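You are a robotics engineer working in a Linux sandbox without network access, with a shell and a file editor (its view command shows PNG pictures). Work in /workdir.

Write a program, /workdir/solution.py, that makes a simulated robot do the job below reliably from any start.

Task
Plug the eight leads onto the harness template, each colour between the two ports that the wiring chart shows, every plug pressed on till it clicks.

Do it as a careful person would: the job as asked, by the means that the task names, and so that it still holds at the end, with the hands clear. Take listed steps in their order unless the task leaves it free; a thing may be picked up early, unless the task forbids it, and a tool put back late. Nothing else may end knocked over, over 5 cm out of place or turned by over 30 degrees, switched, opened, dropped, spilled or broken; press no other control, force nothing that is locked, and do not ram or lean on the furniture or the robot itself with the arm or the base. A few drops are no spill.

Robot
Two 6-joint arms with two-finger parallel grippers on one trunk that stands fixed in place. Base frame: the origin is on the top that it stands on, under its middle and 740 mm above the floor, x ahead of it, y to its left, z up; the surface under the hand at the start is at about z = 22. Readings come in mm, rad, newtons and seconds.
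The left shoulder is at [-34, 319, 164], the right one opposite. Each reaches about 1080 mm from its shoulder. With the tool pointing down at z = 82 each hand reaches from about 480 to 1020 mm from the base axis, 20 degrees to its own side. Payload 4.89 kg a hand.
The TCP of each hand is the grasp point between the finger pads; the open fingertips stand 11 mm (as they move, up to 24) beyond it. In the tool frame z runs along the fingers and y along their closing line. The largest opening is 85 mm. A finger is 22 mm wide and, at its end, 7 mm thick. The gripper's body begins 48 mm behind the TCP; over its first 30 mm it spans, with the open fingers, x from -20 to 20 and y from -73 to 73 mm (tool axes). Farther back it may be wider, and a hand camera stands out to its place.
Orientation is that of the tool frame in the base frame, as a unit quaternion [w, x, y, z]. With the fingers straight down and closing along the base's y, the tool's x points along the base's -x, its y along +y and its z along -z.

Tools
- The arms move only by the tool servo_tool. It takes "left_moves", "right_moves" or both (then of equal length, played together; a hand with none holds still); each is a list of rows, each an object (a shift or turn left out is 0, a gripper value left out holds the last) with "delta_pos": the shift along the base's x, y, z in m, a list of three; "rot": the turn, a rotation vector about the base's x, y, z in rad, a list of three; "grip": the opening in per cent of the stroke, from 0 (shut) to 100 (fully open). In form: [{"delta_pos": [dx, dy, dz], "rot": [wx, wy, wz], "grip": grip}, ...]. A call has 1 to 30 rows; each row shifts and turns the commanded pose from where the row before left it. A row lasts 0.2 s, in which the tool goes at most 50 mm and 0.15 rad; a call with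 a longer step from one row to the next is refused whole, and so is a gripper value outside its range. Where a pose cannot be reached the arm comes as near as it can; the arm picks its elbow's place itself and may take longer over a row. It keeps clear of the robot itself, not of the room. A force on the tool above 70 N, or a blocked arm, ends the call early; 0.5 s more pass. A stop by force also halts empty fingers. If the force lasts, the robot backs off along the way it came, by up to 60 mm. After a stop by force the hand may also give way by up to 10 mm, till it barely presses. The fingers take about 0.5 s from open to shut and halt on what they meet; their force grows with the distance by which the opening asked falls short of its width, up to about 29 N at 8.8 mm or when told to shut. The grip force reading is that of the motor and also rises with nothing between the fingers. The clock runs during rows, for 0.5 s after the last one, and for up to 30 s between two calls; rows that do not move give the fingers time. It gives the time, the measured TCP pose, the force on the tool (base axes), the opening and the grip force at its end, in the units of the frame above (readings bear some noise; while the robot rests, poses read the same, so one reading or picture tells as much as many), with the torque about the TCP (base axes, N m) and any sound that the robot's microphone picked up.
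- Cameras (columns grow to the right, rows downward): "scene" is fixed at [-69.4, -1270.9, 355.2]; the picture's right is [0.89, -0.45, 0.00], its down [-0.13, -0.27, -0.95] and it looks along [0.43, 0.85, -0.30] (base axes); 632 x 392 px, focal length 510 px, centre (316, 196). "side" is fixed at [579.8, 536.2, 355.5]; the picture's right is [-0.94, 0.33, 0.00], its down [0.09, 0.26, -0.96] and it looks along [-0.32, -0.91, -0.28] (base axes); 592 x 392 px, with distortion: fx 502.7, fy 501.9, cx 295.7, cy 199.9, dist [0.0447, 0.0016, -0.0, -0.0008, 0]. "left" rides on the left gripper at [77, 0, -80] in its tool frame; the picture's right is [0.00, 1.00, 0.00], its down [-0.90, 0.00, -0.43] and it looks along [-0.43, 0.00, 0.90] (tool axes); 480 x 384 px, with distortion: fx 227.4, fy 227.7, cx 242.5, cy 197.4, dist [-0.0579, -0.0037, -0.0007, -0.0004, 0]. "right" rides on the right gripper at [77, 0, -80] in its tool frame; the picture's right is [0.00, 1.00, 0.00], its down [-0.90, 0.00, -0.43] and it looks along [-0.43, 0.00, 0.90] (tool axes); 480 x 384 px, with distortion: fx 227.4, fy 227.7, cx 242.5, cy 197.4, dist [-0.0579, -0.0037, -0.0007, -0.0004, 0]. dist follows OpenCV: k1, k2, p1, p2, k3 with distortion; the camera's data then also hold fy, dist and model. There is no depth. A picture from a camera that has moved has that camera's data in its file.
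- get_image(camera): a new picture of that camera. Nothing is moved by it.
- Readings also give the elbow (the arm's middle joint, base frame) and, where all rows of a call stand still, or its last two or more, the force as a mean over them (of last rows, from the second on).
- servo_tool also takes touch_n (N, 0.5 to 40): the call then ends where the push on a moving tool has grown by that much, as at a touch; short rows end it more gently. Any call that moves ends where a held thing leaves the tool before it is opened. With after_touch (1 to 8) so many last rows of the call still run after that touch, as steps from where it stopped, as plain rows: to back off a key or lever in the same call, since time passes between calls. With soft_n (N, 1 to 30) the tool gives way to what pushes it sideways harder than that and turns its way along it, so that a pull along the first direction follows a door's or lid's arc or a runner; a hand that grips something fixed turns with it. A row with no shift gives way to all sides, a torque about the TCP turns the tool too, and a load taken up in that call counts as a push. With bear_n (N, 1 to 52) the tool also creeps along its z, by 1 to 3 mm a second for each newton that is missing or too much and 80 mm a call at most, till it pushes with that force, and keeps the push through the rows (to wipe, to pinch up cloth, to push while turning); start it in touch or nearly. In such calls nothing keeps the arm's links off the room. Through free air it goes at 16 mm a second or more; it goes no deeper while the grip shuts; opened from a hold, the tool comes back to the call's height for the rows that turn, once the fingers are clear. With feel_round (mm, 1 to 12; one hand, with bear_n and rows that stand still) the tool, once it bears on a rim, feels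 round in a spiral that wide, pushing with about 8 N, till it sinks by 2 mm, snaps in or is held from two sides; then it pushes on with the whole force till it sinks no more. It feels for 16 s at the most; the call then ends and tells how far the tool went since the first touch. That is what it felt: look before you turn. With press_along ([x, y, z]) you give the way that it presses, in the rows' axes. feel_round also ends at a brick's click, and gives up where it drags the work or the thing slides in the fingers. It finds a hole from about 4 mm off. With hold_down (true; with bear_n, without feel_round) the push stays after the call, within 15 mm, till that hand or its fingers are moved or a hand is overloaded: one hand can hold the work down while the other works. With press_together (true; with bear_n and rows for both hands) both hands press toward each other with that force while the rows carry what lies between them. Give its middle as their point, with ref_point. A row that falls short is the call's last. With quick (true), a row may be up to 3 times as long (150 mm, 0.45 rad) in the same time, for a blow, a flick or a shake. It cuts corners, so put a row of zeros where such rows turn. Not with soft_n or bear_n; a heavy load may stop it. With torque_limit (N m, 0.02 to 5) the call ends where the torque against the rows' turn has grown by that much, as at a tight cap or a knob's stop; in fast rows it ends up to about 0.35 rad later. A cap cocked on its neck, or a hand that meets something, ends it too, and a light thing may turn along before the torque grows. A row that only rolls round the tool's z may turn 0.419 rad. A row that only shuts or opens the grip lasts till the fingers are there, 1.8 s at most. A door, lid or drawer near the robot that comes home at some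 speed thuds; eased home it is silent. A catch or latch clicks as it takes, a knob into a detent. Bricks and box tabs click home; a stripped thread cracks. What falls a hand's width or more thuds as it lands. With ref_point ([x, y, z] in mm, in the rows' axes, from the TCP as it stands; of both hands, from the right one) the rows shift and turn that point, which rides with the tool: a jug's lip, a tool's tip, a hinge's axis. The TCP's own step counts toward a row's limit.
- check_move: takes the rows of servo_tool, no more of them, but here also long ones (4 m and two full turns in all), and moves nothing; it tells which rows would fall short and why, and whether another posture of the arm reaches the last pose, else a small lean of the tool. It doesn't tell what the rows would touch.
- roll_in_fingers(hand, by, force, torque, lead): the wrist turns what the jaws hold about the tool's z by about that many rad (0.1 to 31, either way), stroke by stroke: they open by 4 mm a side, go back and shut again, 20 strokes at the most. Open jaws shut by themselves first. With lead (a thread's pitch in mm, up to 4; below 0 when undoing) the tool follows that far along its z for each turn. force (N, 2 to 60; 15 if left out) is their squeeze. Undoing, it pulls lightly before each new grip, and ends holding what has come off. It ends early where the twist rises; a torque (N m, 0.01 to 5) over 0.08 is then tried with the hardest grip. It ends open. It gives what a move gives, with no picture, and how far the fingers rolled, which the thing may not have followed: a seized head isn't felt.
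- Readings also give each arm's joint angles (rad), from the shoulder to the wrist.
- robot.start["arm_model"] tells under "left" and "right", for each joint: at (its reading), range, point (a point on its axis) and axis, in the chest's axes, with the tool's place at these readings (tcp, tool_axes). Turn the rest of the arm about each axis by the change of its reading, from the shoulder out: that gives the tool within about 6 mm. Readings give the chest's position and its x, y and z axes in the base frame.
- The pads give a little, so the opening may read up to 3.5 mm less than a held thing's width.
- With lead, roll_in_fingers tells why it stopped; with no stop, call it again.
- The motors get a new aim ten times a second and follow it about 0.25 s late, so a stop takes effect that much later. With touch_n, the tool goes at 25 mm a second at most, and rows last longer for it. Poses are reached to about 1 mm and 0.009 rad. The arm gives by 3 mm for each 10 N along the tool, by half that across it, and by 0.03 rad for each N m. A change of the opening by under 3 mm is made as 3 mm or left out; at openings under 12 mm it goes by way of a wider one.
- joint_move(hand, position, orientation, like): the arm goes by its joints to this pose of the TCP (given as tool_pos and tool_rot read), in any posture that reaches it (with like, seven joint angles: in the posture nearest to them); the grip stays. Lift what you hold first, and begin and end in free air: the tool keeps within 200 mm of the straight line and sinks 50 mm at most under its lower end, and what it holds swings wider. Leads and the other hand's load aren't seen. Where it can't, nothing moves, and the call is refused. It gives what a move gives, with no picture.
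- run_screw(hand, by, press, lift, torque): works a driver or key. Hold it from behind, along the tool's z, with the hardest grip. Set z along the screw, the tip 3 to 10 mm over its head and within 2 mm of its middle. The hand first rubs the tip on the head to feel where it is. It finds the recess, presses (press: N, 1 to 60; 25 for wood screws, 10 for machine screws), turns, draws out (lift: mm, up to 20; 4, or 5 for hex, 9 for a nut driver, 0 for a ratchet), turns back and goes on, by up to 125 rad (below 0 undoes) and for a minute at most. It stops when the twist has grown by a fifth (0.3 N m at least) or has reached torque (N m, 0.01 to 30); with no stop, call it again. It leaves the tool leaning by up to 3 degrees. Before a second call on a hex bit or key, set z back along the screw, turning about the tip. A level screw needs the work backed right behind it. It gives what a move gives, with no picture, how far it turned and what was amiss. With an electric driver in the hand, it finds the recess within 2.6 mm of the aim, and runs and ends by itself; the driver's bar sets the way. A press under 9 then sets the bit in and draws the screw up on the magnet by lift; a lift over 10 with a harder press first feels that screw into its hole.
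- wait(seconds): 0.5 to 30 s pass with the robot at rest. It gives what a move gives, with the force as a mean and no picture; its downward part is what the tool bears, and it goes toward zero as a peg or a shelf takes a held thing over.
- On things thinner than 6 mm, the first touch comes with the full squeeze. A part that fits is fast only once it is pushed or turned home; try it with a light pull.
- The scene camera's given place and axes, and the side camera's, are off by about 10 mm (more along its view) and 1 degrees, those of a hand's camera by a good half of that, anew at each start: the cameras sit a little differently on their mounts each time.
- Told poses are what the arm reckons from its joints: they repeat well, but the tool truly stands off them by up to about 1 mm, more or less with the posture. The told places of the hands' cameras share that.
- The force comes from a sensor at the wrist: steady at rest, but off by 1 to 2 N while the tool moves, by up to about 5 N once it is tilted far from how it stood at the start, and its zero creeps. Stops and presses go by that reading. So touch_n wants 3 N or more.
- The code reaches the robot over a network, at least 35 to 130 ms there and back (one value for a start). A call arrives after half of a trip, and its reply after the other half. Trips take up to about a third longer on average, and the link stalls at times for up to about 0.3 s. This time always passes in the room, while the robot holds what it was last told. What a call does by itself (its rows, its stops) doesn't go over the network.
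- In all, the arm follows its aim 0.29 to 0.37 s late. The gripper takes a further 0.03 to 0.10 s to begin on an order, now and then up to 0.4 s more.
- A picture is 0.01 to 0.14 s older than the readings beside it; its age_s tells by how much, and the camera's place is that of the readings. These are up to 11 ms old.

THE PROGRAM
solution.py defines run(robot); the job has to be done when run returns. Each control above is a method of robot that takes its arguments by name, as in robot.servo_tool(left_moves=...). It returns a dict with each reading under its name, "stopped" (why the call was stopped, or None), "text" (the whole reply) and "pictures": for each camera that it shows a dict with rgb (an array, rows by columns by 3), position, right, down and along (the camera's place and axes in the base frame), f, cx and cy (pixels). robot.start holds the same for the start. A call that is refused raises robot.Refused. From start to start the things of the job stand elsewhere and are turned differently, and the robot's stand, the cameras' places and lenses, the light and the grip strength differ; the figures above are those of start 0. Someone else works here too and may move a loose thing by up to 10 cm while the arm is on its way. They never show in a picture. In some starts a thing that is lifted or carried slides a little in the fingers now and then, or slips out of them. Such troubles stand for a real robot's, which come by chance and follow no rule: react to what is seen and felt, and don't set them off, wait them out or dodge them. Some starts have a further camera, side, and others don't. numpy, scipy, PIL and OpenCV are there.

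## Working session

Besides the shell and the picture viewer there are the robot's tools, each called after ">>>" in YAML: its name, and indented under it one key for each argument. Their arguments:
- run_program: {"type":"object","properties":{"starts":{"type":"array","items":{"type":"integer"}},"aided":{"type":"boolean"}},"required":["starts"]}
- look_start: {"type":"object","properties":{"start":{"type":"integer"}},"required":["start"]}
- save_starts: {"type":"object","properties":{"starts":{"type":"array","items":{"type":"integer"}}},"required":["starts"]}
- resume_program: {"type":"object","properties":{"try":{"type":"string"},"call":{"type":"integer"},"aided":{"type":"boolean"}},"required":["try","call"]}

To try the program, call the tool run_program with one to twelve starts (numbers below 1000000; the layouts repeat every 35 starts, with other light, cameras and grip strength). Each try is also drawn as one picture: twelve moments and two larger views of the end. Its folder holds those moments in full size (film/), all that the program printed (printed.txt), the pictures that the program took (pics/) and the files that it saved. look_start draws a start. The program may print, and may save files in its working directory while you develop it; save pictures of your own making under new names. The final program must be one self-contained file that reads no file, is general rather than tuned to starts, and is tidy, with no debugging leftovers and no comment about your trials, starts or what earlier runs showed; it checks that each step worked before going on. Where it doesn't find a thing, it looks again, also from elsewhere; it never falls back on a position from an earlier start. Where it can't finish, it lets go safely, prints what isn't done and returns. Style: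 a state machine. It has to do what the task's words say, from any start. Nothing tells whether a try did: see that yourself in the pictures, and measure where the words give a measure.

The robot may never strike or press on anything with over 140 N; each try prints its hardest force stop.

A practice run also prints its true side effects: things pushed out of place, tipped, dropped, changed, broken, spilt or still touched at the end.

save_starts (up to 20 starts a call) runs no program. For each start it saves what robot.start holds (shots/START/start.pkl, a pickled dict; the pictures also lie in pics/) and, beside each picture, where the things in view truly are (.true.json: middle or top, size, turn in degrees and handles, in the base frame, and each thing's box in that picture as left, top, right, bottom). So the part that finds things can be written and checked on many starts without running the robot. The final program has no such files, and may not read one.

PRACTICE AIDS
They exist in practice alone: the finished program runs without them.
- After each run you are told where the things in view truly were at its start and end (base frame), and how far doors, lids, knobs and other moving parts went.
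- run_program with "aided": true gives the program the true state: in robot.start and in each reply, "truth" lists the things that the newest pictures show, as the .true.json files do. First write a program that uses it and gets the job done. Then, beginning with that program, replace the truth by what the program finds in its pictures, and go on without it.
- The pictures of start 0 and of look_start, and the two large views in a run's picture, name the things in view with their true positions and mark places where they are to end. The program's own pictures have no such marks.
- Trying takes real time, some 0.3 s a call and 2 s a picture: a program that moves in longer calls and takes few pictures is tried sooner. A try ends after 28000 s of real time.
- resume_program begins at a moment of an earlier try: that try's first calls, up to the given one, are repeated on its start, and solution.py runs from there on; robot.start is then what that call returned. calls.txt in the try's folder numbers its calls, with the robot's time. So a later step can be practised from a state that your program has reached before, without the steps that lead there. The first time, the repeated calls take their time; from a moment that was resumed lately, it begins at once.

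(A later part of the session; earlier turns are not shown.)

```bash
cd /workdir; cat dev/parts/p3_board.py dev/parts/p4_arm.py
```

```text
# ---------------------------------------------------------------- the template in pictures

def on_board(board, points):
    """Points of the template's frame in the base frame; board is [x, y, z, yaw]."""
    return np.asarray(points, float) @ spin(board[3]).T + board[:3]


def box_grid(box, step):
    """Level points all over a box (x from, x to, y from, y to), rows along x."""
    x, y = np.meshgrid(np.arange(box[0], box[1], step), np.arange(box[2], box[3], step), indexing="ij")
    return np.stack([x, y, np.zeros_like(x)], -1).astype(float)


def in_box(points, box):
    x, y = points[..., 0], points[..., 1]
    return (x >= box[0]) & (x <= box[1]) & (y >= box[2]) & (y <= box[3])


def spot_board(view):
    """The template's rough place from its pattern of green panels, or None."""
    step = 4.0
    grid = box_grid((0, 760, -900, 150), step) + UP * BOARD_TOP
    rgb = view.sample(grid).astype(np.float32)
    green = np.where(rgb[..., 1] > rgb[..., 0] * 1.25, 1.0, -0.5) * view.shows(grid)
    around, best = box_grid((-220, 221, -220, 221), step), (0.0, None)
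    for yaw in np.arange(-45, 46, 2.0):
        local = around @ spin(yaw)
        pattern = np.any([in_box(local, p) for p in PANELS], 0) * 1.5 - in_box(local, OUTLINE) * 0.5
        score = cv2.filter2D(green, -1, pattern, borderType=cv2.BORDER_CONSTANT) / (pattern > 0).sum()
        if score.max() > best[0]:
            best = score.max(), np.r_[grid[np.unravel_index(score.argmax(), score.shape)], yaw]
    return best[1] if best[0] > 0.6 else None


def board_edges():
    """Points on the edges of the panels and port discs, their outward normals, and which are discs."""
    rows = []
    for x0, x1, y0, y1 in PANELS:
        for s in np.linspace(0.08, 0.92, 14):
            x, y = x0 + (x1 - x0) * s, y0 + (y1 - y0) * s
            rows += [(x, y0, 0, 0, -1, 0), (x, y1, 0, 0, 1, 0), (x0, y, 0, -1, 0, 0), (x1, y, 0, 1, 0, 0)]
    for port in PORTS.values():
        for out in level(np.arange(0, 360, 18.0)):
            rows.append(np.r_[port + out[:2] * DISC_RADIUS, DISC_TOP - BOARD_TOP, out])
    rows = np.array(rows, float)
    return rows[:, :3], rows[:, 3:], rows[:, 2] > 0


EDGE_POINTS, EDGE_NORMALS, EDGE_ON_DISC = board_edges()


def find_edges(view, board, reach, usable):
    """Where the picture has the template's edges, searched that many mm to both sides."""
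    points, normals = on_board(board, EDGE_POINTS), EDGE_NORMALS @ spin(board[3]).T
    pixels = view.project(points)
    across = unit(view.project(points + 0.5 * np.cross(normals, UP)) - pixels)[:, ::-1] * [1, -1]
    scale = 2 * ((view.project(points + 0.5 * normals) - pixels) * across).sum(1)
    across *= np.sign(scale)[:, None]
    offsets = np.linspace(-1, 1, 41) * (np.maximum(reach * abs(scale), 2) + 2)[:, None]
    line = np.moveaxis(pixels[:, None] + offsets[..., None] * across[:, None], -1, 0)[::-1]
    red, blue = (map_coordinates(view.rgb[..., c].astype(float), line, order=1) for c in (0, 2))
    spacing = offsets[:, 1] - offsets[:, 0]
    slope = gaussian_filter1d(np.where(EDGE_ON_DISC[:, None], -blue, red), 2, axis=1, order=1) / spacing[:, None]
    each, peak = np.arange(len(points)), slope[:, 4:-4].argmax(1) + 4
    before, here, after = (slope[each, peak + k] for k in (-1, 0, 1))
    found = offsets[each, peak] + spacing * 0.5 * (before - after) / np.minimum(before - 2 * here + after, -1e-6)
    facing = ((points - view.eye) * normals).sum(1)
    good = (here > 6) & (peak > 4) & (peak < 36) & view.shows(points) & usable
    good &= ((points - view.eye) @ view.axes[:, 2] > 30)
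    good &= ~EDGE_ON_DISC | ((facing > -10) & (facing < 0.45 * (view.eye[2] - DISC_TOP)))
    return good, (pixels + found[:, None] * across)[good], across[good]


def fit_board(pictures, unpack, start, prior, reaches, usable=True):
    """Fits numbers that unpack to (board, mount) to the template's edges; gives them and the share that fit."""
    x = np.array(start, float)
    for reach in reaches:
        board, mount = unpack(x)
        edges = [find_edges(View(p, mount), board, reach, usable) for p in pictures]

        def residuals(x):
            board, mount = unpack(x)
            points = on_board(board, EDGE_POINTS)
            return np.concatenate([((View(p, mount).project(points[good]) - pixels) * across).sum(1)
                                   for p, (good, pixels, across) in zip(pictures, edges)] + [prior(x)])
        result = least_squares(residuals, x, loss="soft_l1" if reach > 4 else "cauchy", f_scale=0.4,
                               x_scale="jac", max_nfev=25)
        x = result.x
    in_view = sum((View(p, mount).shows(on_board(board, EDGE_POINTS)) & usable).sum() for p in pictures)
    return x, (abs(result.fun) < 0.5).sum() / max(in_view, 50)


# ---------------------------------------------------------------- the chart in pictures

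# The chart leans on a stand and draws the ports as the template has them. Its place is [x, y, yaw] of its foot.
CHART_SLOPE, CHART_MIDDLE, CHART_STRETCH = 60.0, 142.5, 1.04
CHART_HALF_WIDTH, CHART_LENGTH, CHART_DEPTH = 204.0, 308.0, 190.0


def chart_axes(yaw):
    """Up the chart's face, across it, and out of it."""
    ahead, slope = level(np.asarray(yaw, float)), np.radians(CHART_SLOPE)
    return (ahead * np.cos(slope) + UP * np.sin(slope), np.cross(UP, ahead),
            UP * np.cos(slope) - ahead * np.sin(slope))


def chart_dots(charts):
    up, across, _ = (a[:, None] for a in chart_axes(charts[:, 2]))
    ports = np.array(list(PORTS.values()), float)
    return (charts * [1, 1, 0])[:, None] + (ports[:, :1] + CHART_MIDDLE) * up + ports[:, 1:] * CHART_STRETCH * across


def read_chart(views, balance, near):
    """The chart's place and the two ports of each colour, or None if they cannot be read for sure."""
    images = [cv2.GaussianBlur(v.rgb * balance, (0, 0), 1.0) for v in views]
    marks = []
    for rgb in images:
        ink = np.max([likeness(rgb, rgb, c) for c in HUES], 0).astype(np.float32)
        marks.append(cv2.GaussianBlur(cv2.morphologyEx(ink, cv2.MORPH_OPEN, disc(3.5)), (0, 0), 2.5))
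    chart = np.array(near, float)
    for step, count in ((np.array([5, 5, 2.0]), 16), (np.array([1, 1, 0.4]), 6)):
        charts = chart + np.mgrid[(slice(-count, count + 1),) * 3].reshape(3, -1).T * step
        dots = chart_dots(charts).reshape(-1, len(PORTS) * (2 * count + 1), 3)
        score = sum(v.sample(dots, mark) * v.shows(dots) for v, mark in zip(views, marks))
        chart = charts[score.reshape(len(charts), -1).sum(1).argmax()]
    dots = chart_dots(chart[None])
    seen = np.array([v.shows(dots)[0] for v in views])
    if not seen.any(0).all():
        return None
    tones = np.array([v.sample(dots, rgb)[0] for v, rgb in zip(views, images)])
    tones = (tones * seen[..., None]).sum(0) / seen.sum(0)[:, None]
    paper = np.tile(np.percentile(tones.max(1), 75) * WOOD / WOOD[0], (len(tones), 1))
    fits = np.array([likeness(tones, paper, c) for c in COLOURS for _ in range(2)])
    slots, ports = linear_sum_assignment(-fits)
    if fits[slots, ports].min() < 0.3:
        return None
    names = np.array(list(PORTS))[ports].reshape(-1, 2)
    return chart, {colour: tuple(map(str, pair)) for colour, pair in zip(COLOURS, names)}


def chart_solid(chart):
    """The chart with its stand as (outward normal, offset) of bounding planes."""
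    up, across, out = chart_axes(chart[2])
    foot, ahead = chart * [1, 1, 0], level(chart[2])
    return [(out, out @ foot), (across, across @ foot + CHART_HALF_WIDTH), (-across, CHART_HALF_WIDTH - across @ foot),
            (UP, up[2] * CHART_LENGTH), (-ahead, -ahead @ foot)]


# ---------------------------------------------------------------- the arm and the room

UPPER_ARM, FOREARM, WRIST_SIDE, WRIST_LINK, WRIST_BACK = 425.0, 392.0, 133.5, 100.0, 242.0
CAMERA = np.array([77.0, 0.0, -80.0 - TIP])


def hand_points(opening):
    """Points over the hand's surface, in tool axes from the fingertips."""
    inner = opening / 2
    outer = inner + FINGER_THICKNESS
    rings = [(0, 11, inner), (0, 11, outer), (-8, 11, outer), (-18, 11, outer + 2), (-28, 11, outer + 6),
             (-38, 12, outer + 12), (-52, 18, max(outer + 26, 48)), (-72, 20, 64 + opening / 9),
             (-100, 22, 64 + opening / 9)]
    points = [(x * half, side * y, z) for z, half, y in rings for side in (-1, 1) for x in (-1, -0.5, 0, 0.5, 1)]
    points += [(x * 21, y, -72) for x in (-1, 1) for y in (-35, 0, 35)]
    points += [(*(out[:2] * r), z) for z, r in ((-100, 36), (-140, 48), (-190, 42), (-235, 46))
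               for out in level(np.arange(0, 360, 45.0))]
    points += [CAMERA + (x, y, z) for x, z in ((-13, -4), (15, 9), (26, -16), (0, -28)) for y in (-16, 16)]
    return np.array(points, float)


class Arm:
    """Joint angles of the right arm at poses, and how far it then stays from itself."""

    def __init__(self, start):
        model = start["arm_model"]["right"]
        self.shoulder = np.array(start["chest position"], float) + model["point"][0]
        self.limits = np.array(model["range"], float)[[0, 1, 3, 4, 5, 6]]

    def bearing(self, point):
        """The yaw at which the last joint is about in the middle of its range."""
        away = point[..., :2] - self.shoulder[:2]
        side = WRIST_SIDE / np.maximum(np.linalg.norm(away, axis=-1), 240)
        return heading(away) - np.degrees(np.arcsin(side))

    def solve(self, poses):
        """Gives the joints' least margin (rad), the least margin to the arm itself, and the wrist's balls."""
        axes, tips = tool_axes(poses), poses[:, :3] - self.shoulder
        tool_x, tool_y, tool_z = np.moveaxis(axes, -1, 0)
        wrist = tips - (WRIST_BACK + TIP) * tool_z
        radius = np.linalg.norm(wrist[:, :2], axis=1)
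        first = np.radians(heading(wrist)) - np.arcsin(WRIST_SIDE / np.maximum(radius, WRIST_SIDE))
        out = level(np.degrees(first))
        side = np.cross(UP, out)
        link = unit(np.cross(tool_z, side))
        knuckle = wrist - WRIST_LINK * link
        x, z = (knuckle * out).sum(1), knuckle[:, 2]
        bend = np.clip((x * x + z * z - UPPER_ARM ** 2 - FOREARM ** 2) / (2 * UPPER_ARM * FOREARM), -1, 1)
        third = np.arccos(bend)
        second = np.pi / 2 - np.arctan2(z, x) - np.arctan2(FOREARM * np.sin(third), UPPER_ARM + FOREARM * bend)
        fourth = np.arctan2(link[:, 2], (link * out).sum(1)) + second + third
        fifth = np.arccos(np.clip((tool_z * side).sum(1), -1, 1))
        nominal = np.degrees(first) - poses[:, 3]
        sixth = np.degrees(np.arctan2((link * tool_y).sum(1), -(link * tool_x).sum(1)))
        joints = np.stack([first, second, third, fourth, fifth, np.radians(nominal + wrap(sixth - nominal))], 1)
        slack = np.minimum(joints - self.limits[:, 0], self.limits[:, 1] - joints).min(1)
        slack = np.minimum(slack, np.minimum(np.sin(fifth) - 0.4, (radius - 165) / 100))

        joint = 138 * side
        elbow = joint + UPPER_ARM * (out * np.sin(second)[:, None] + UP * np.cos(second)[:, None])
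        local = np.array([(0, s * y, z) for s in (-1, 1) for y, z in ((48, -24), (60, -59), (60, -89))]
                         + [(82, 0, -115), (0, 0, -114), (0, 0, -170), (0, 0, -229)], float)
        balls = np.stack([knuckle, knuckle - 60 * side, knuckle - 127 * side], 1)
        parts = np.concatenate([tips[:, None] + local @ np.swapaxes(axes, 1, 2), balls], 1)
        sizes = np.array([42] * 6 + [42, 85, 85, 85] + [90] * 3)
        gaps = [segment_distance(parts, a[:, None], b[:, None]) - sizes - r for a, b, r in (
            (0 * joint - UP * self.shoulder[2], 0 * joint, 62), (0 * joint, joint, 60), (joint, elbow, 55))]
        gaps.append(segment_distance(parts[:, :10], (elbow - 131 * side)[:, None], balls[:, 2:]) - sizes[:10] - 34)
        return slack, np.hstack(gaps).min(1), np.concatenate([wrist[:, None], balls], 1) + self.shoulder


class Room:
    """What stands on the bench, as maps of the distance to things of a few heights."""
    BOX, STEP = (-60, 800, -1000, 320), 1.5

    def __init__(self):
        self.grid = box_grid(self.BOX, self.STEP)
        self.layers, self.planes = {}, []

    def cells(self, points):
        index = np.rint((points[..., :2] - (self.BOX[0], self.BOX[2])) / self.STEP).astype(int)
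        return tuple(np.clip(index[..., k], 0, self.grid.shape[k] - 1) for k in (0, 1))

    def distances(self, mask):
        cells = np.minimum(cv2.distanceTransform((~mask).astype(np.uint8), cv2.DIST_L2, 5), 400)
        return (cells - 0.5) * self.STEP

    def put(self, name, top, mask):
        self.layers[name] = top, self.distances(mask)

    def put_posts(self, name, top, radius, places):
        mask = np.zeros(self.grid.shape[:2], bool)
        if len(places):
            mask[self.cells(np.array(places))] = True
        self.layers[name] = top, self.distances(mask) + self.STEP / 2 - radius

    def put_board(self, board):
        local = (self.grid - board[:3]) @ spin(board[3])
        self.put("board", BOARD_TOP, in_box(local, OUTLINE))
        self.put("parts", PARTS_TOP, np.any([in_box(local, p) for p in PARTS], 0))
        self.put("lever", LEVER_TOP, in_box(local, LEVER))

    def beside(self, name, points):
        """Level distance of points from the things of one map."""
        return self.layers[name][1][self.cells(points)]

    def gap(self, points, skip=()):
        """Distance of points from the nearest thing; below 0 inside one. The bench itself is left out."""
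        cells, gap = self.cells(points), np.full(points.shape[:-1], 300.0)
        for name, (top, layer) in self.layers.items():
            if name not in skip:
                beside, above = layer[cells], points[..., 2] - top
                gap = np.minimum(gap, np.where((beside > 0) & (above > 0), np.hypot(beside, above),
                                               np.maximum(beside, above)))
        for solid in self.planes:
            gap = np.minimum(gap, np.max([points @ normal - offset for normal, offset in solid], 0))
        return gap


class Stuck(Exception):
    """A step did not go as planned; the state machine looks again and goes on."""


class Hand:
    """Moves the right hand along ways that are checked against the arm and the room."""

    def __init__(self, robot):
        self.robot, self.reply = robot, robot.start
        self.arm, self.room = Arm(robot.start), Room()
        self.mount, self.opening, self.heard = np.zeros(6), STROKE, ""
        self.pose = np.zeros(5)
        self.pose[3] = self.arm.bearing(np.array(self.reply["right_tool_pos"], float))
        self.follow()

    def measured(self):
        w, x, y, z = self.reply["right_tool_rot"]
        axes = Rotation.from_quat([x, y, z, w]).as_matrix()
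        return np.array(self.reply["right_tool_pos"], float) + TIP * axes[:, 2], axes

    def follow(self):
        """Takes the measured pose for the commanded one, as the robot does after a stop."""
        tip, self.axes = self.measured()
        yaw = self.pose[3] + wrap(heading(self.axes[:, 1]) - 90 - self.pose[3])
        self.pose = np.r_[tip, yaw, np.degrees(np.arctan2(self.axes[2, 0], -self.axes[2, 2]))]

    @property
    def force(self):
        return np.array(self.reply.get("right_mean force", self.reply["right_contact_force"]), float)

    @property
    def width(self):
        return self.reply["right_opening"]

    def nearest_turn(self, place, yaw):
        """That yaw as the last joint can take it at that place."""
        middle = self.arm.bearing(place)
        return middle + wrap(yaw - middle)

    def margin(self, poses, opening, skip=()):
        """The room (mm) left around the hand and arm at each pose; below 0 the pose is not to be taken."""
        poses = np.atleast_2d(poses)
        slack, own, balls = self.arm.solve(poses)
        local = hand_points(opening)
        points = poses[:, None, :3] + local @ np.swapaxes(tool_axes(poses), 1, 2)
        allowance = np.clip(-local[:, 2] * 0.06 - 1, 0, 8)
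        bench = np.where(local[:, 2] < -20, points[..., 2], 300 * points[..., 2])
        gap = np.minimum(self.room.gap(points, skip), bench) - allowance
        wrist = np.minimum(self.room.gap(balls, skip), balls[..., 2]) - 68
        return np.min([gap.min(1), wrist.min(1), own, (slack - 0.06) * 100], 0)

    def steps(self, way, speed=240.0, rate=40.0):
        """The poses of the rows that follow a way at that many mm/s and degrees/s."""
        poses = []
        for a, b in zip(way, way[1:]):
            angle = np.hypot(*(b - a)[3:])
            travel = np.linalg.norm((b - a)[:3]) + np.radians(angle) * TIP
            poses += list(np.linspace(a, b, int(max(travel / speed, angle / rate) / 0.2) + 2)[1:])
        return np.array(poses)

    def send(self, rows, **options):
        self.reply = self.robot.servo_tool(right_moves=rows, **options)
        self.heard += "".join(line for line in self.reply["text"].splitlines() if "heard" in line)
        if self.reply["stopped"] or "bear_n" in options:
            self.follow()
        return self.reply["stopped"]

    def move(self, *way, speed=240.0, rate=40.0, opening=None, rest=0, **options):
        """Follows the way unchecked. Only a touch that was asked for may stop it; tells whether one did."""
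        poses = self.steps([self.pose] + [np.array(p, float) for p in way], speed, rate)
        parts = np.array_split(poses, -(-len(poses) // 27))
        for part in parts:
            rows = []
            for pose in part:
                axes = tool_axes(pose)
                shift = pose[:3] - self.pose[:3] - TIP * (axes - self.axes)[:, 2]
                rows.append({"delta_pos": list(shift / 1000),
                             "rot": list(Rotation.from_matrix(axes @ self.axes.T).as_rotvec())})
                self.pose, self.axes = pose, axes
            if opening is not None:
                rows[0]["grip"], self.opening, opening = 100 * opening / STROKE, opening, None
            stopped = self.send(rows + [{}] * rest * (part is parts[-1]), **options)
            if stopped and "as much as was asked" in stopped:
                return True
            if stopped:
                raise Stuck(stopped)
        tip, axes = self.measured()
        off = np.linalg.norm(tip - self.pose[:3]) + 50 * np.linalg.norm(axes - self.axes)
        if rest or off > 25:
            self.follow()
        if off > 25:
            raise Stuck("the arm fell short")
        return False

    def grip(self, opening):
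        self.opening = opening
        self.send([{"grip": 100 * opening / STROKE}])

    def look(self):
        return View(self.robot.get_image(camera="right")["pictures"]["right"], self.mount)

    def route(self, goal, opening, lowest=70.0, allowed=None):
        """The shortest clear way to a pose by up, across and down, by way of one more pose if need be."""
        here, ways = self.pose, [[]]
        middle = (here + goal) / 2
        outward = unit((middle[:3] - self.arm.shoulder) * [1, 1, 0])
        for height in (lowest, lowest + 30, lowest + 80, lowest + 150):
            a, b = (np.r_[p[:2], max(p[2], height), p[3:]] for p in (here, goal))
            ways.append([a, b])
            for out, pitch in itertools.product((0, 40, 90, 160, -60), (middle[4], 0, 25)):
                via = np.r_[(a + b)[:3] / 2 + out * outward, middle[3], pitch]
                ways += [[a, via, b], [a, np.r_[via[:3], a[3], pitch], np.r_[via[:3], b[3], pitch], b]]
        for out, pitch in itertools.product((40, 90, 160), (0, 25)):
            a, b = (np.r_[p[:3] + out * unit((p[:3] - self.arm.shoulder) * [1, 1, 0]), p[3:]] for p in (here, goal))
            a[2], b[2] = max(a[2], lowest), max(b[2], lowest)
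            ways.append([a, np.r_[a[:4], pitch], np.r_[b[:4], pitch], b])
        ways = [self.steps([here] + way + [goal], 60, 25) for way in ways], ways
        ends = self.margin([here, goal], opening)
        for poses, way in sorted(zip(*ways), key=lambda pair: len(pair[0])):
            near = [np.linalg.norm(poses[:, :3] - p[:3], axis=1) + np.hypot(*(poses - p)[:, 3:].T) for p in (here, goal)]
            need = np.minimum(5, np.minimum(ends[0] - 1 + near[0] / 12, ends[1] - 1 + near[1] / 12))
            if (self.margin(poses, opening) >= need).all() and (allowed is None or allowed(poses)):
                return [p for p, before in zip(way + [goal], [here] + way) if abs(p - before).max() > 1e-6] or [goal]
        raise Stuck("no clear way")

    def travel(self, goal, opening=None, lowest=70.0, allowed=None, **options):
        width = max(self.width, opening or 0)
        return self.move(*self.route(np.array(goal, float), width, lowest, allowed), opening=opening, **options)
```

```bash
cd /workdir; cat dev/parts/p5_look.py dev/parts/p6_plan.py
```

```text
# ---------------------------------------------------------------- looking about

class Eyes:
    """Finds the template, the chart and the plugs, and keeps the room's maps up to date."""

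    def __init__(self, hand):
        self.hand, self.room = hand, hand.room
        self.board = self.chart = self.wiring = None
        self.balance = np.ones(3, np.float32)
        shape = self.room.grid.shape[:2]
        self.bench, self.bare = np.zeros(shape, bool), np.zeros(shape, bool)
        self.cords = {colour: np.zeros(shape, bool) for colour in COLOURS}
        self.loose = {colour: [] for colour in COLOURS}

    def look_from(self, pose, lowest=70.0):
        self.hand.travel(pose, opening=STROKE, lowest=lowest, rest=1)
        return self.hand.look()

    def vantage(self, target, eyes, spread=25.0):
        """The pose, quickest to reach, that puts the camera at one of these places with the target in view."""
        hand, eyes = self.hand, np.atleast_2d(eyes)
        turns = np.array(list(itertools.product(np.r_[hand.pose[3], hand.arm.bearing(target) + np.arange(-150, 151, 25)],
                                                (-25, -12, 0, 12, 25, 38, 50))))
        poses = np.hstack([np.repeat(eyes, len(turns), 0), np.tile(turns, (len(eyes), 1))])
        axes = tool_axes(poses)
        x, y, z = np.einsum("ni,nij->jn", target - poses[:, :3], axes)
        depth, high = 0.9 * z - 0.43 * x, 0.9 * x + 0.43 * z
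        poses[:, :3] -= axes @ CAMERA
        poses = poses[(high - spread > -0.05 * depth) & (high + spread < 0.75 * depth)
                      & (abs(y) + spread < 0.95 * depth) & (poses[:, 2] > 30)]
        effort = np.linalg.norm(poses[:, :3] - hand.pose[:3], axis=1) + 5 * np.hypot(*(poses - hand.pose)[:, 3:].T)
        effort += 0.8 * abs(poses[:, 3] - hand.arm.bearing(target)) + 2 * abs(poses[:, 4] - 15)
        clear = hand.margin(poses, STROKE) > 12 if len(poses) else np.zeros(0, bool)
        return poses[clear][effort[clear].argmin()] if clear.any() else None

    def find_board(self):
        """Finds the template, and from several views of it how the camera sits on the hand."""
        hand = self.hand
        for x, y in ((380, -390), (380, -200), (380, -600), (480, -390), (330, -390)):
            first = self.look_from([x, y, 250, 0, 10], lowest=250)
            rough = spot_board(first)
            if rough is not None:
                break
        else:
            raise Stuck("the template is not in sight")
        self.room.put_board(rough)
        self.room.planes = [chart_solid(np.r_[on_board(rough, [OUTLINE[1] + 5, 0, 0])[:2], rough[3]])]
        pictures = [first.picture]
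        for x, y, z, yaw, pitch in ((45, 0, 125, 0, 12), (10, -40, 85, 80, 5), (30, 0, 70, 0, 38), (10, 60, 85, -95, 5),
                                    (20, 40, 110, -150, -10)):
            pose = np.r_[on_board(rough, [x, y, z]), yaw + rough[3], pitch]
            if hand.margin(pose, STROKE)[0] > 8:
                pictures.append(self.look_from(pose).picture)
        fits = [fit_board(pictures, lambda x: (x[:4], x[4:]), np.r_[shifted(rough, first.axes @ shift), shift, 0, 0, 0],
                          lambda x: np.r_[x[4:7] / 20, (x[2] - BOARD_TOP) * 0.5], (12, 9, 7, 5, 3, 2, 1.5))
                for shift in itertools.product((-9, 0, 9), (-9, 0, 9), (0,))]
        x, share = max(fits, key=lambda fit: fit[1])
        if share < 0.4:
            raise Stuck("the template's edges do not fit")
        self.board, hand.mount = x[:4], x[4:]
        self.room.put_board(self.board)
        around = box_grid((-200, 100, -260, 260), 4.0)
        outside = ~in_box(around, np.array(OUTLINE) * 1.15)
        around = on_board(self.board, around) * [1, 1, 0]
        views = [View(p, hand.mount) for p in pictures]
        tone = np.median(np.vstack([v.sample(around)[outside & v.shows(around)] for v in views]), 0)
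        self.balance = (WOOD / tone).astype(np.float32)

    def find_wiring(self):
        near = np.r_[on_board(self.board, [OUTLINE[1] + 40, 0, 0])[:2], self.board[3]]
        views = []
        for x, y, z, yaw, pitch in ((90, 0, 250, -175, 25), (80, 60, 220, -165, 25), (80, -60, 220, -180, 25),
                                    (40, 0, 280, -175, 30)):
            pose = np.r_[on_board(self.board, [x, y, z]), yaw + self.board[3], pitch]
            if self.hand.margin(pose, STROKE)[0] > 10:
                views.append(self.look_from(pose))
                reading = read_chart(views, self.balance, near)
                if reading:
                    self.chart, self.wiring = reading
                    behind = level(self.board[3])
                    self.room.planes = [chart_solid(self.chart), [(-behind, -behind @ self.chart - CHART_DEPTH)]]
                    return
        raise Stuck("the chart cannot be read")

    def hidden(self, view, points):
        """Whether the template or the chart stands between the camera and points beside the template."""
        rise = (view.eye - points) / (view.eye[2] - points[..., 2:])
        covered = np.zeros(points.shape[:-1], bool)
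        for name in ("board", "parts"):
            top = self.room.layers[name][0]
            covered |= (self.room.beside(name, points + rise * (top - points[..., 2:])) < 1) & (points[..., 2] < top)
        return covered

    def scan(self, views):
        """Takes in from these views where the bench is bare, and where cords and loose plugs lie."""
        room, sightings = self.room, []
        nearest = np.full(self.bench.shape, np.inf)
        for view in views:
            corners = room.cells(view.eye + np.outer((-1.2, 1.2), (1, 1, 0)) * view.eye[2])
            part = tuple(slice(*ends) for ends in corners)
            flat = room.grid[part] + UP * 2
            rgb = cv2.GaussianBlur(view.rgb * self.balance, (0, 0), 0.6)
            ground = ground_of(rgb, 60 * view.focal[0] / view.eye[2])
            tint, shade = chroma(rgb), rgb[..., 0] / ground[..., 0]
            wood = (abs(tint[..., 0] + 4) < 25) & (abs(tint[..., 1]) < 11) & (shade > 0.74) & (shade < 1.3)
            wood &= rgb[..., 0] > 0.35 * np.percentile(rgb[:200, :, 0], 70)
            likes = np.dstack([likeness(rgb, ground, colour) for colour in COLOURS] + [wood]).astype(np.float32)
            away = np.linalg.norm((flat - view.eye)[..., :2], axis=-1) / view.eye[2]
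            seen = view.shows(flat) & (away < 1.15) & ~self.hidden(view, flat)
            low, high = view.sample(flat, likes), view.sample(flat + UP * 9, likes)
            wood, best = np.zeros_like(self.bench), seen & (away < nearest[part])
            wood[part] = (low[..., -1] > 0.6) & seen
            self.bench |= wood
            nearest[part][best], self.bare[part][best] = away[best], wood[part][best]
            for k, colour in enumerate(COLOURS):
                self.cords[colour][part][best] = low[..., k][best] > 0.25
                blobs = self.blobs(view, flat[0, 0] + UP * 9, high[..., k] > 0.5, wood)
                sightings += [(doubt, colour, place) for doubt, place in blobs]
        for colour in COLOURS:
            kept = [p for p in self.loose[colour] if nearest[room.cells(p)] > 0.8]
            for _, _, place in sorted((s for s in sightings if s[1] == colour), key=lambda s: s[0]):
                if all(np.linalg.norm((place - p)[:2]) > 15 for p in kept):
                    kept.append(place)
            self.loose[colour] = kept

    def blobs(self, view, corner, mask, wood):
        """(doubt, place) of each plug-sized blob with bench around it, in a map that begins at that corner."""
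        room, found = self.room, []
        count, _, stats, centres = cv2.connectedComponentsWithStats(
            cv2.morphologyEx(mask.astype(np.uint8), cv2.MORPH_OPEN, disc(3)))
        for stat, centre in zip(stats[1:], centres[1:]):
            place = corner + np.r_[centre[::-1], 0] * room.STEP
            away = np.linalg.norm((place - view.eye)[:2]) / view.eye[2]
            ring = place + level(np.arange(0, 360, 10.0)) * 22
            around = wood[room.cells(ring)].sum() / max((room.beside("board", ring) > 8).sum(), 12)
            if (100 < stat[cv2.CC_STAT_AREA] * room.STEP ** 2 < 600 and stat[2:4].max() * room.STEP < 36 and away < 1.1
                    and around > 0.45 and view.shows(place + (ring - place) * 0.6).all()
                    and min(room.beside("board", place) - 2, room.beside("clutter", place) - 6) > 0):
                found.append((away + 1 - around, place))
        return found

    def survey(self):
        """Looks over the bench all round the template."""
        views = []
        for x, y in ((170, 315), (30, 315), (-110, 315), (10, 0), (-110, -315), (30, -315), (170, -335)):
            spot = on_board(self.board, [x, y, 0]) * [1, 1, 0]
            poses = [np.r_[spot + [dx, 0, 150], 0, pitch] for dx, pitch in ((0, 15), (30, 25), (60, 35))]
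            views += [self.look_from(p, lowest=150) for p in [p for p in poses if self.hand.margin(p, STROKE)[0] > 10][:1]]
        room = self.room
        room.put("clutter", 50.0, np.zeros_like(self.bench))
        self.scan(views)
        top = cv2.morphologyEx(self.bench.astype(np.uint8), cv2.MORPH_OPEN, disc(16))
        past_edge = room.grid[..., 1] < np.percentile(room.grid[top > 0][:, 1], 1)
        clutter = ~self.bench & ~past_edge & (room.layers["board"][1] > 30)
        clutter = cv2.morphologyEx(clutter.astype(np.uint8), cv2.MORPH_OPEN, disc(11))
        room.put("clutter", 50.0, clutter > 0)
        for places in self.loose.values():
            places[:] = [p for p in places if room.beside("clutter", p) > 6]

    def glance(self, place):
        """Looks down on a part of the bench."""
        eyes = [place * [1, 1, 0] + (x, y, 260) for x, y in ((0, 0), (50, 0), (-50, 0), (0, 50), (0, -50))]
        for choice in (eyes[:1], eyes[1:]):
            pose = self.vantage(place, choice, spread=75)
            if pose is not None:
                return self.scan([self.look_from(pose, lowest=100)])

    def elbow_room(self, colour):
        """For each cell, how far the bench is bare around it once that lead is gone."""
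        own = cv2.dilate(self.cords[colour].astype(np.uint8), disc(8)) > 0
        own &= self.room.layers["clutter"][1] > 10
        taken = ~(self.bare | own & self.bench)
        return self.room.distances(cv2.morphologyEx(taken.astype(np.uint8), cv2.MORPH_OPEN, disc(1)) > 0)

    def examine(self, colour, place, floor=0.0):
        """Looks at a plug from three sides and gives how it lies, or None if there is none."""
        views, first = [], heading(self.hand.pose[:3] - place)
        for third in range(3):
            eyes = np.array([place + r * (level(first + 120.0 * third + a) * np.sin(t) + UP * np.cos(t))
                             for a in (0, -25, 25) for t in np.radians((36, 27)) for r in (150, 185)])
            ground = place * [1, 1, 0] + UP * (floor + 3)
            open_view = [self.room.gap(ground + unit(e - ground) * np.arange(8, 140, 6.0)[:, None], ("loose",)).min() > 6
                         for e in eyes]
            for choice in (eyes[open_view], place + (eyes - place) * [0.25, 0.25, 1.15]):
                pose = self.vantage(place, choice) if len(choice) else None
                if pose is not None:
                    views.append(self.look_from(pose, lowest=min(pose[2], self.hand.pose[2])))
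                    break
        return fit_plug(views, self.balance, place, colour, floor)



# ---------------------------------------------------------------- grasps

@dataclass
class Grasp:
    """A hold across a plug's body, and how the plug then sits in the hand."""
    pose: np.ndarray
    opening: float
    mouth: np.ndarray   # from the fingertips, in tool axes
    pitch: float        # at which the held plug is upright
    stub: float         # the stub's heading from the yaw, with the plug upright
    cost: float

    def over(self, place, yaw):
        """The pose that holds the plug upright with its mouth at that place."""
        return np.r_[place - tool_axes([0, 0, 0, yaw, self.pitch]) @ self.mouth, yaw, self.pitch]


def hold_across(plug, floor, yaw, pitch, shy=STUB_RADIUS + 0.2):
    """The grasp at that yaw and pitch whose pads cover most of the body, or None."""
    axes = tool_axes([0, 0, 0, yaw, pitch])
    axis, stub = plug.axis @ axes, plug.stub @ axes
    axis = unit(axis * [1, 0, 1])
    middles = np.stack(np.meshgrid(np.arange(-12, 12.1, 0.5), 0, np.arange(-12, 8.1, 0.5)), -1).reshape(-1, 3)
    corners = np.array([[-FINGER_HALF_WIDTH, 0, 0], [FINGER_HALF_WIDTH, 0, 0]]) - middles[:, None]
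    lying, in_the_way = plug.tilt > 60, abs(stub[1]) > 0.7
    fits = plug.middle[2] + (corners @ axes[2]).min(1) >= floor + (1.5 if lying else 4.5)
    fits &= BODY_MIDDLE + (corners @ axis).min(1) >= (1.0 if lying else 4.0)
    if in_the_way:
        root = axis * (STUB_HEIGHT - BODY_MIDDLE) - 3.7 * lying * axes[2]
        fits &= middles[:, 2] + root[2] >= shy
    line = middles[:, None] + axis * (np.arange(COLLAR_HEIGHT + 0.5, HEIGHT) - BODY_MIDDLE)[:, None]
    covered = ramp(np.minimum(-line[..., 2], FINGER_HALF_WIDTH - abs(line[..., 0])), 0, 3).sum(1)
    covered = np.where(fits, covered - 0.01 * abs(middles[:, 0]), 0)
    if covered.max() < 2.5:
        return None
    middle = middles[covered.argmax()]
    upright = np.degrees(np.arctan2(axis[0], -axis[2]))
    stub = tool_axes([0, 0, 0, 0, upright]) @ stub
    askew = np.degrees(np.arcsin(min(abs(stub[1]), 1)))
    if not in_the_way:
        stub[1] = np.clip(stub[1], -0.45 * abs(stub[0]), 0.45 * abs(stub[0]))
    cost = (14 - covered.max()) / 5 + (upright / 30) ** 2 + (min(askew, 45) / 25) ** 2
    return Grasp(np.r_[plug.middle - axes @ middle, yaw, pitch], 30.0 + 6 * (askew > 30), middle - axis * BODY_MIDDLE,
                 upright, heading(stub), cost)


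def across_grasps(hand, plug, floor):
    """The grasps across a plug's body that the arm and the room allow."""
    if plug.tilt < 25:
        yaws = heading(plug.stub) + np.array([0, -20, 20, -40, 40, -65, 65, 90])
        leans = (0, -15, 15, -30, 25, 35, 45)
    else:
        yaws, leans = heading(plug.axis) + np.array([0, -10, 10]), (-35, -30, -25, -15, 0, 15, 30, 45, 50, 55, 60)
    grasps = []
    for yaw, lean in itertools.product(hand.nearest_turn(plug.middle, np.r_[yaws, yaws + 180]), leans):
        pitch = lean + np.degrees(np.arctan2(plug.axis @ level(yaw), plug.axis[2]))
        grasp = hold_across(plug, floor, yaw, pitch) if -41 < pitch < 66 else None
        if grasp:
            grasp.cost += (plug.axis @ level(yaw + 90) / 0.15) ** 2 * (plug.tilt >= 25)
            grasps.append(grasp)
    return with_room(hand, grasps)


def with_room(hand, grasps):
    """Those grasps that the hand can come down to, dearer where it is tight."""
    kept = []
    for grasp in grasps:
        for narrower in (0, 6):
            room = hand.margin([grasp.pose, shifted(grasp.pose, 40 * UP)], grasp.opening - narrower).min()
            if room > 0.5:
                grasp.opening -= narrower
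                grasp.cost += narrower / 6 + 2 * ramp(room, 5, 0)
                kept.append(grasp)
                break
    return sorted(kept, key=lambda g: g.cost)


def loose_grasps(hand, plug, floor):
    """Grasps that will lift a plug though not seat it: by its ends, or across it at any lean."""
    grasps = []
    for turn, pitch in itertools.product(range(0, 360, 90 if plug.tilt > 60 else 20), (0, -20, 20, 35)):
        yaw = hand.nearest_turn(plug.middle, heading(plug.axis) + turn)
        axes = tool_axes([0, 0, 0, yaw, pitch])
        for aside in (0, -6, 6):
            tip = plug.middle * [1, 1, 0] + aside * level(yaw)
            tip[2] = floor + 3.2 + 0.8 * FINGER_HALF_WIDTH * abs(np.sin(np.radians(pitch)))
            cost = 4 * (plug.stub @ axes[:, 1]) ** 2 + (pitch / 20) ** 2 + abs(aside) / 4
            grasps.append(Grasp(np.r_[tip, yaw, pitch], 36.0, (plug.at(0) - tip) @ axes, pitch,
                                heading(plug.stub) - yaw, cost))
    return with_room(hand, grasps)


# ---------------------------------------------------------------- leads

@dataclass
class Lead:
    colour: str
    ports: dict                                  # name -> place of the pin's foot
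    seated: dict = field(default_factory=dict)   # name -> heading of the plug's stub
    side: int = 1                                # the cord is to bow left (1) or right of the way between the ports
    setbacks: int = 0

    @property
    def span(self):
        first, second = self.ports.values()
        return second - first

    @property
    def length(self):
        return np.linalg.norm(self.span) + SLACK

    @property
    def free_ports(self):
        return [name for name in self.ports if name not in self.seated]

    @property
    def anchor(self):
        return self.ports[next(iter(self.seated))] + UP * STUB_HEIGHT

    def headings(self, side):
        """The cord's heading all along it, if it bows to that side in an arc."""
        half = brentq(lambda a: np.sin(a) / a - np.linalg.norm(self.span) / self.length, 0.01, np.pi)
        return heading(self.span) + side * np.degrees(half) * np.linspace(1, -1, 40)

    def bow(self, side):
        return next(iter(self.ports.values())) + np.cumsum(level(self.headings(side)), 0) * self.length / 40

    def stub_wish(self, port):
        """The heading that the stub at that port should have for the cord to bow as planned."""
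        first, *_, last = self.headings(0.85 * self.side)
        return first if port == next(iter(self.ports)) else last + 180

    def turn_wish(self, plug, port):
        """How far to turn the second plug on its way so that the cord gets no twist."""
        def bend(place, stub):
            chord = heading(place - self.anchor)
            return wrap(chord - next(iter(self.seated.values()))) + wrap(stub + 180 - chord)
        return bend(self.ports[port], self.stub_wish(port)) - bend(plug.middle, heading(plug.stub))


@dataclass
class Plan:
    """How one plug gets onto its pin, and where the lead's other plug is to rest till its turn."""
    grasp: Grasp
    port: str
    yaw: float
    cost: float
    spot: np.ndarray = None


def plan_seating(hand, lead, plug, grasps, port):
    """The best of these grasps for seating a plug at a port, with the yaw there, or None."""
    place, wish, best = lead.ports[port], lead.stub_wish(port), None
    astray = np.array([0, -12, 12, -25, 25, -40, 40, -55, 55, -75, 75, -100, 100, -130, 130, 180])
    for grasp in grasps:
        if best and grasp.cost > best.cost:
            break
        yaws = hand.nearest_turn(place, wish + astray - grasp.stub)
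        poses = [grasp.over(place + UP * height, yaw) for height in (2, HOVER) for yaw in yaws]
        room = hand.margin(poses, RELEASE, skip=("pins",)).reshape(2, -1).min(0)
        costs = grasp.cost + np.minimum((astray / 35) ** 2, abs(astray) / 20) + 2 * ramp(room, 8, 0)
        if lead.seated:
            twist = abs(yaws - astray - grasp.pose[3] - lead.turn_wish(plug, port))
            costs += 4 * ramp(twist, 150, 300)
        costs[room < 1.5] = np.inf
        if costs.min() < (best.cost if best else np.inf):
            best = Plan(grasp, port, yaws[costs.argmin()], costs.min())
    return best


def resting_spot(hand, elbow_room, centre, reach, wish):
    """A bare place on the bench within reach of a point, best in the wished heading; and its cost."""
    room = hand.room
    grid, bare, edge = (a[::4, ::4] for a in (room.grid, elbow_room, room.layers["board"][1]))
    distance = np.linalg.norm((grid - centre)[..., :2], axis=-1)
    from_base = np.linalg.norm((grid - hand.arm.shoulder)[..., :2], axis=-1)
    solid = room.gap(grid + UP * 20, skip=set(room.layers) - {"clutter"})
    costs = (5 * ramp(bare, 40, 0) ** 2 + 12 * ramp(edge, 80, 10) ** 2 + 12 * ramp(solid, 110, 10) ** 2
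             + 6 * ramp(from_base, 370, 220) ** 2 + 2 * ramp(distance, reach, 0)
             + (wrap(heading(grid - centre) - wish) / 70) ** 2 + 100 * ramp(distance, reach, reach + 50))
    return grid[np.unravel_index(costs.argmin(), costs.shape)], costs.min()
```

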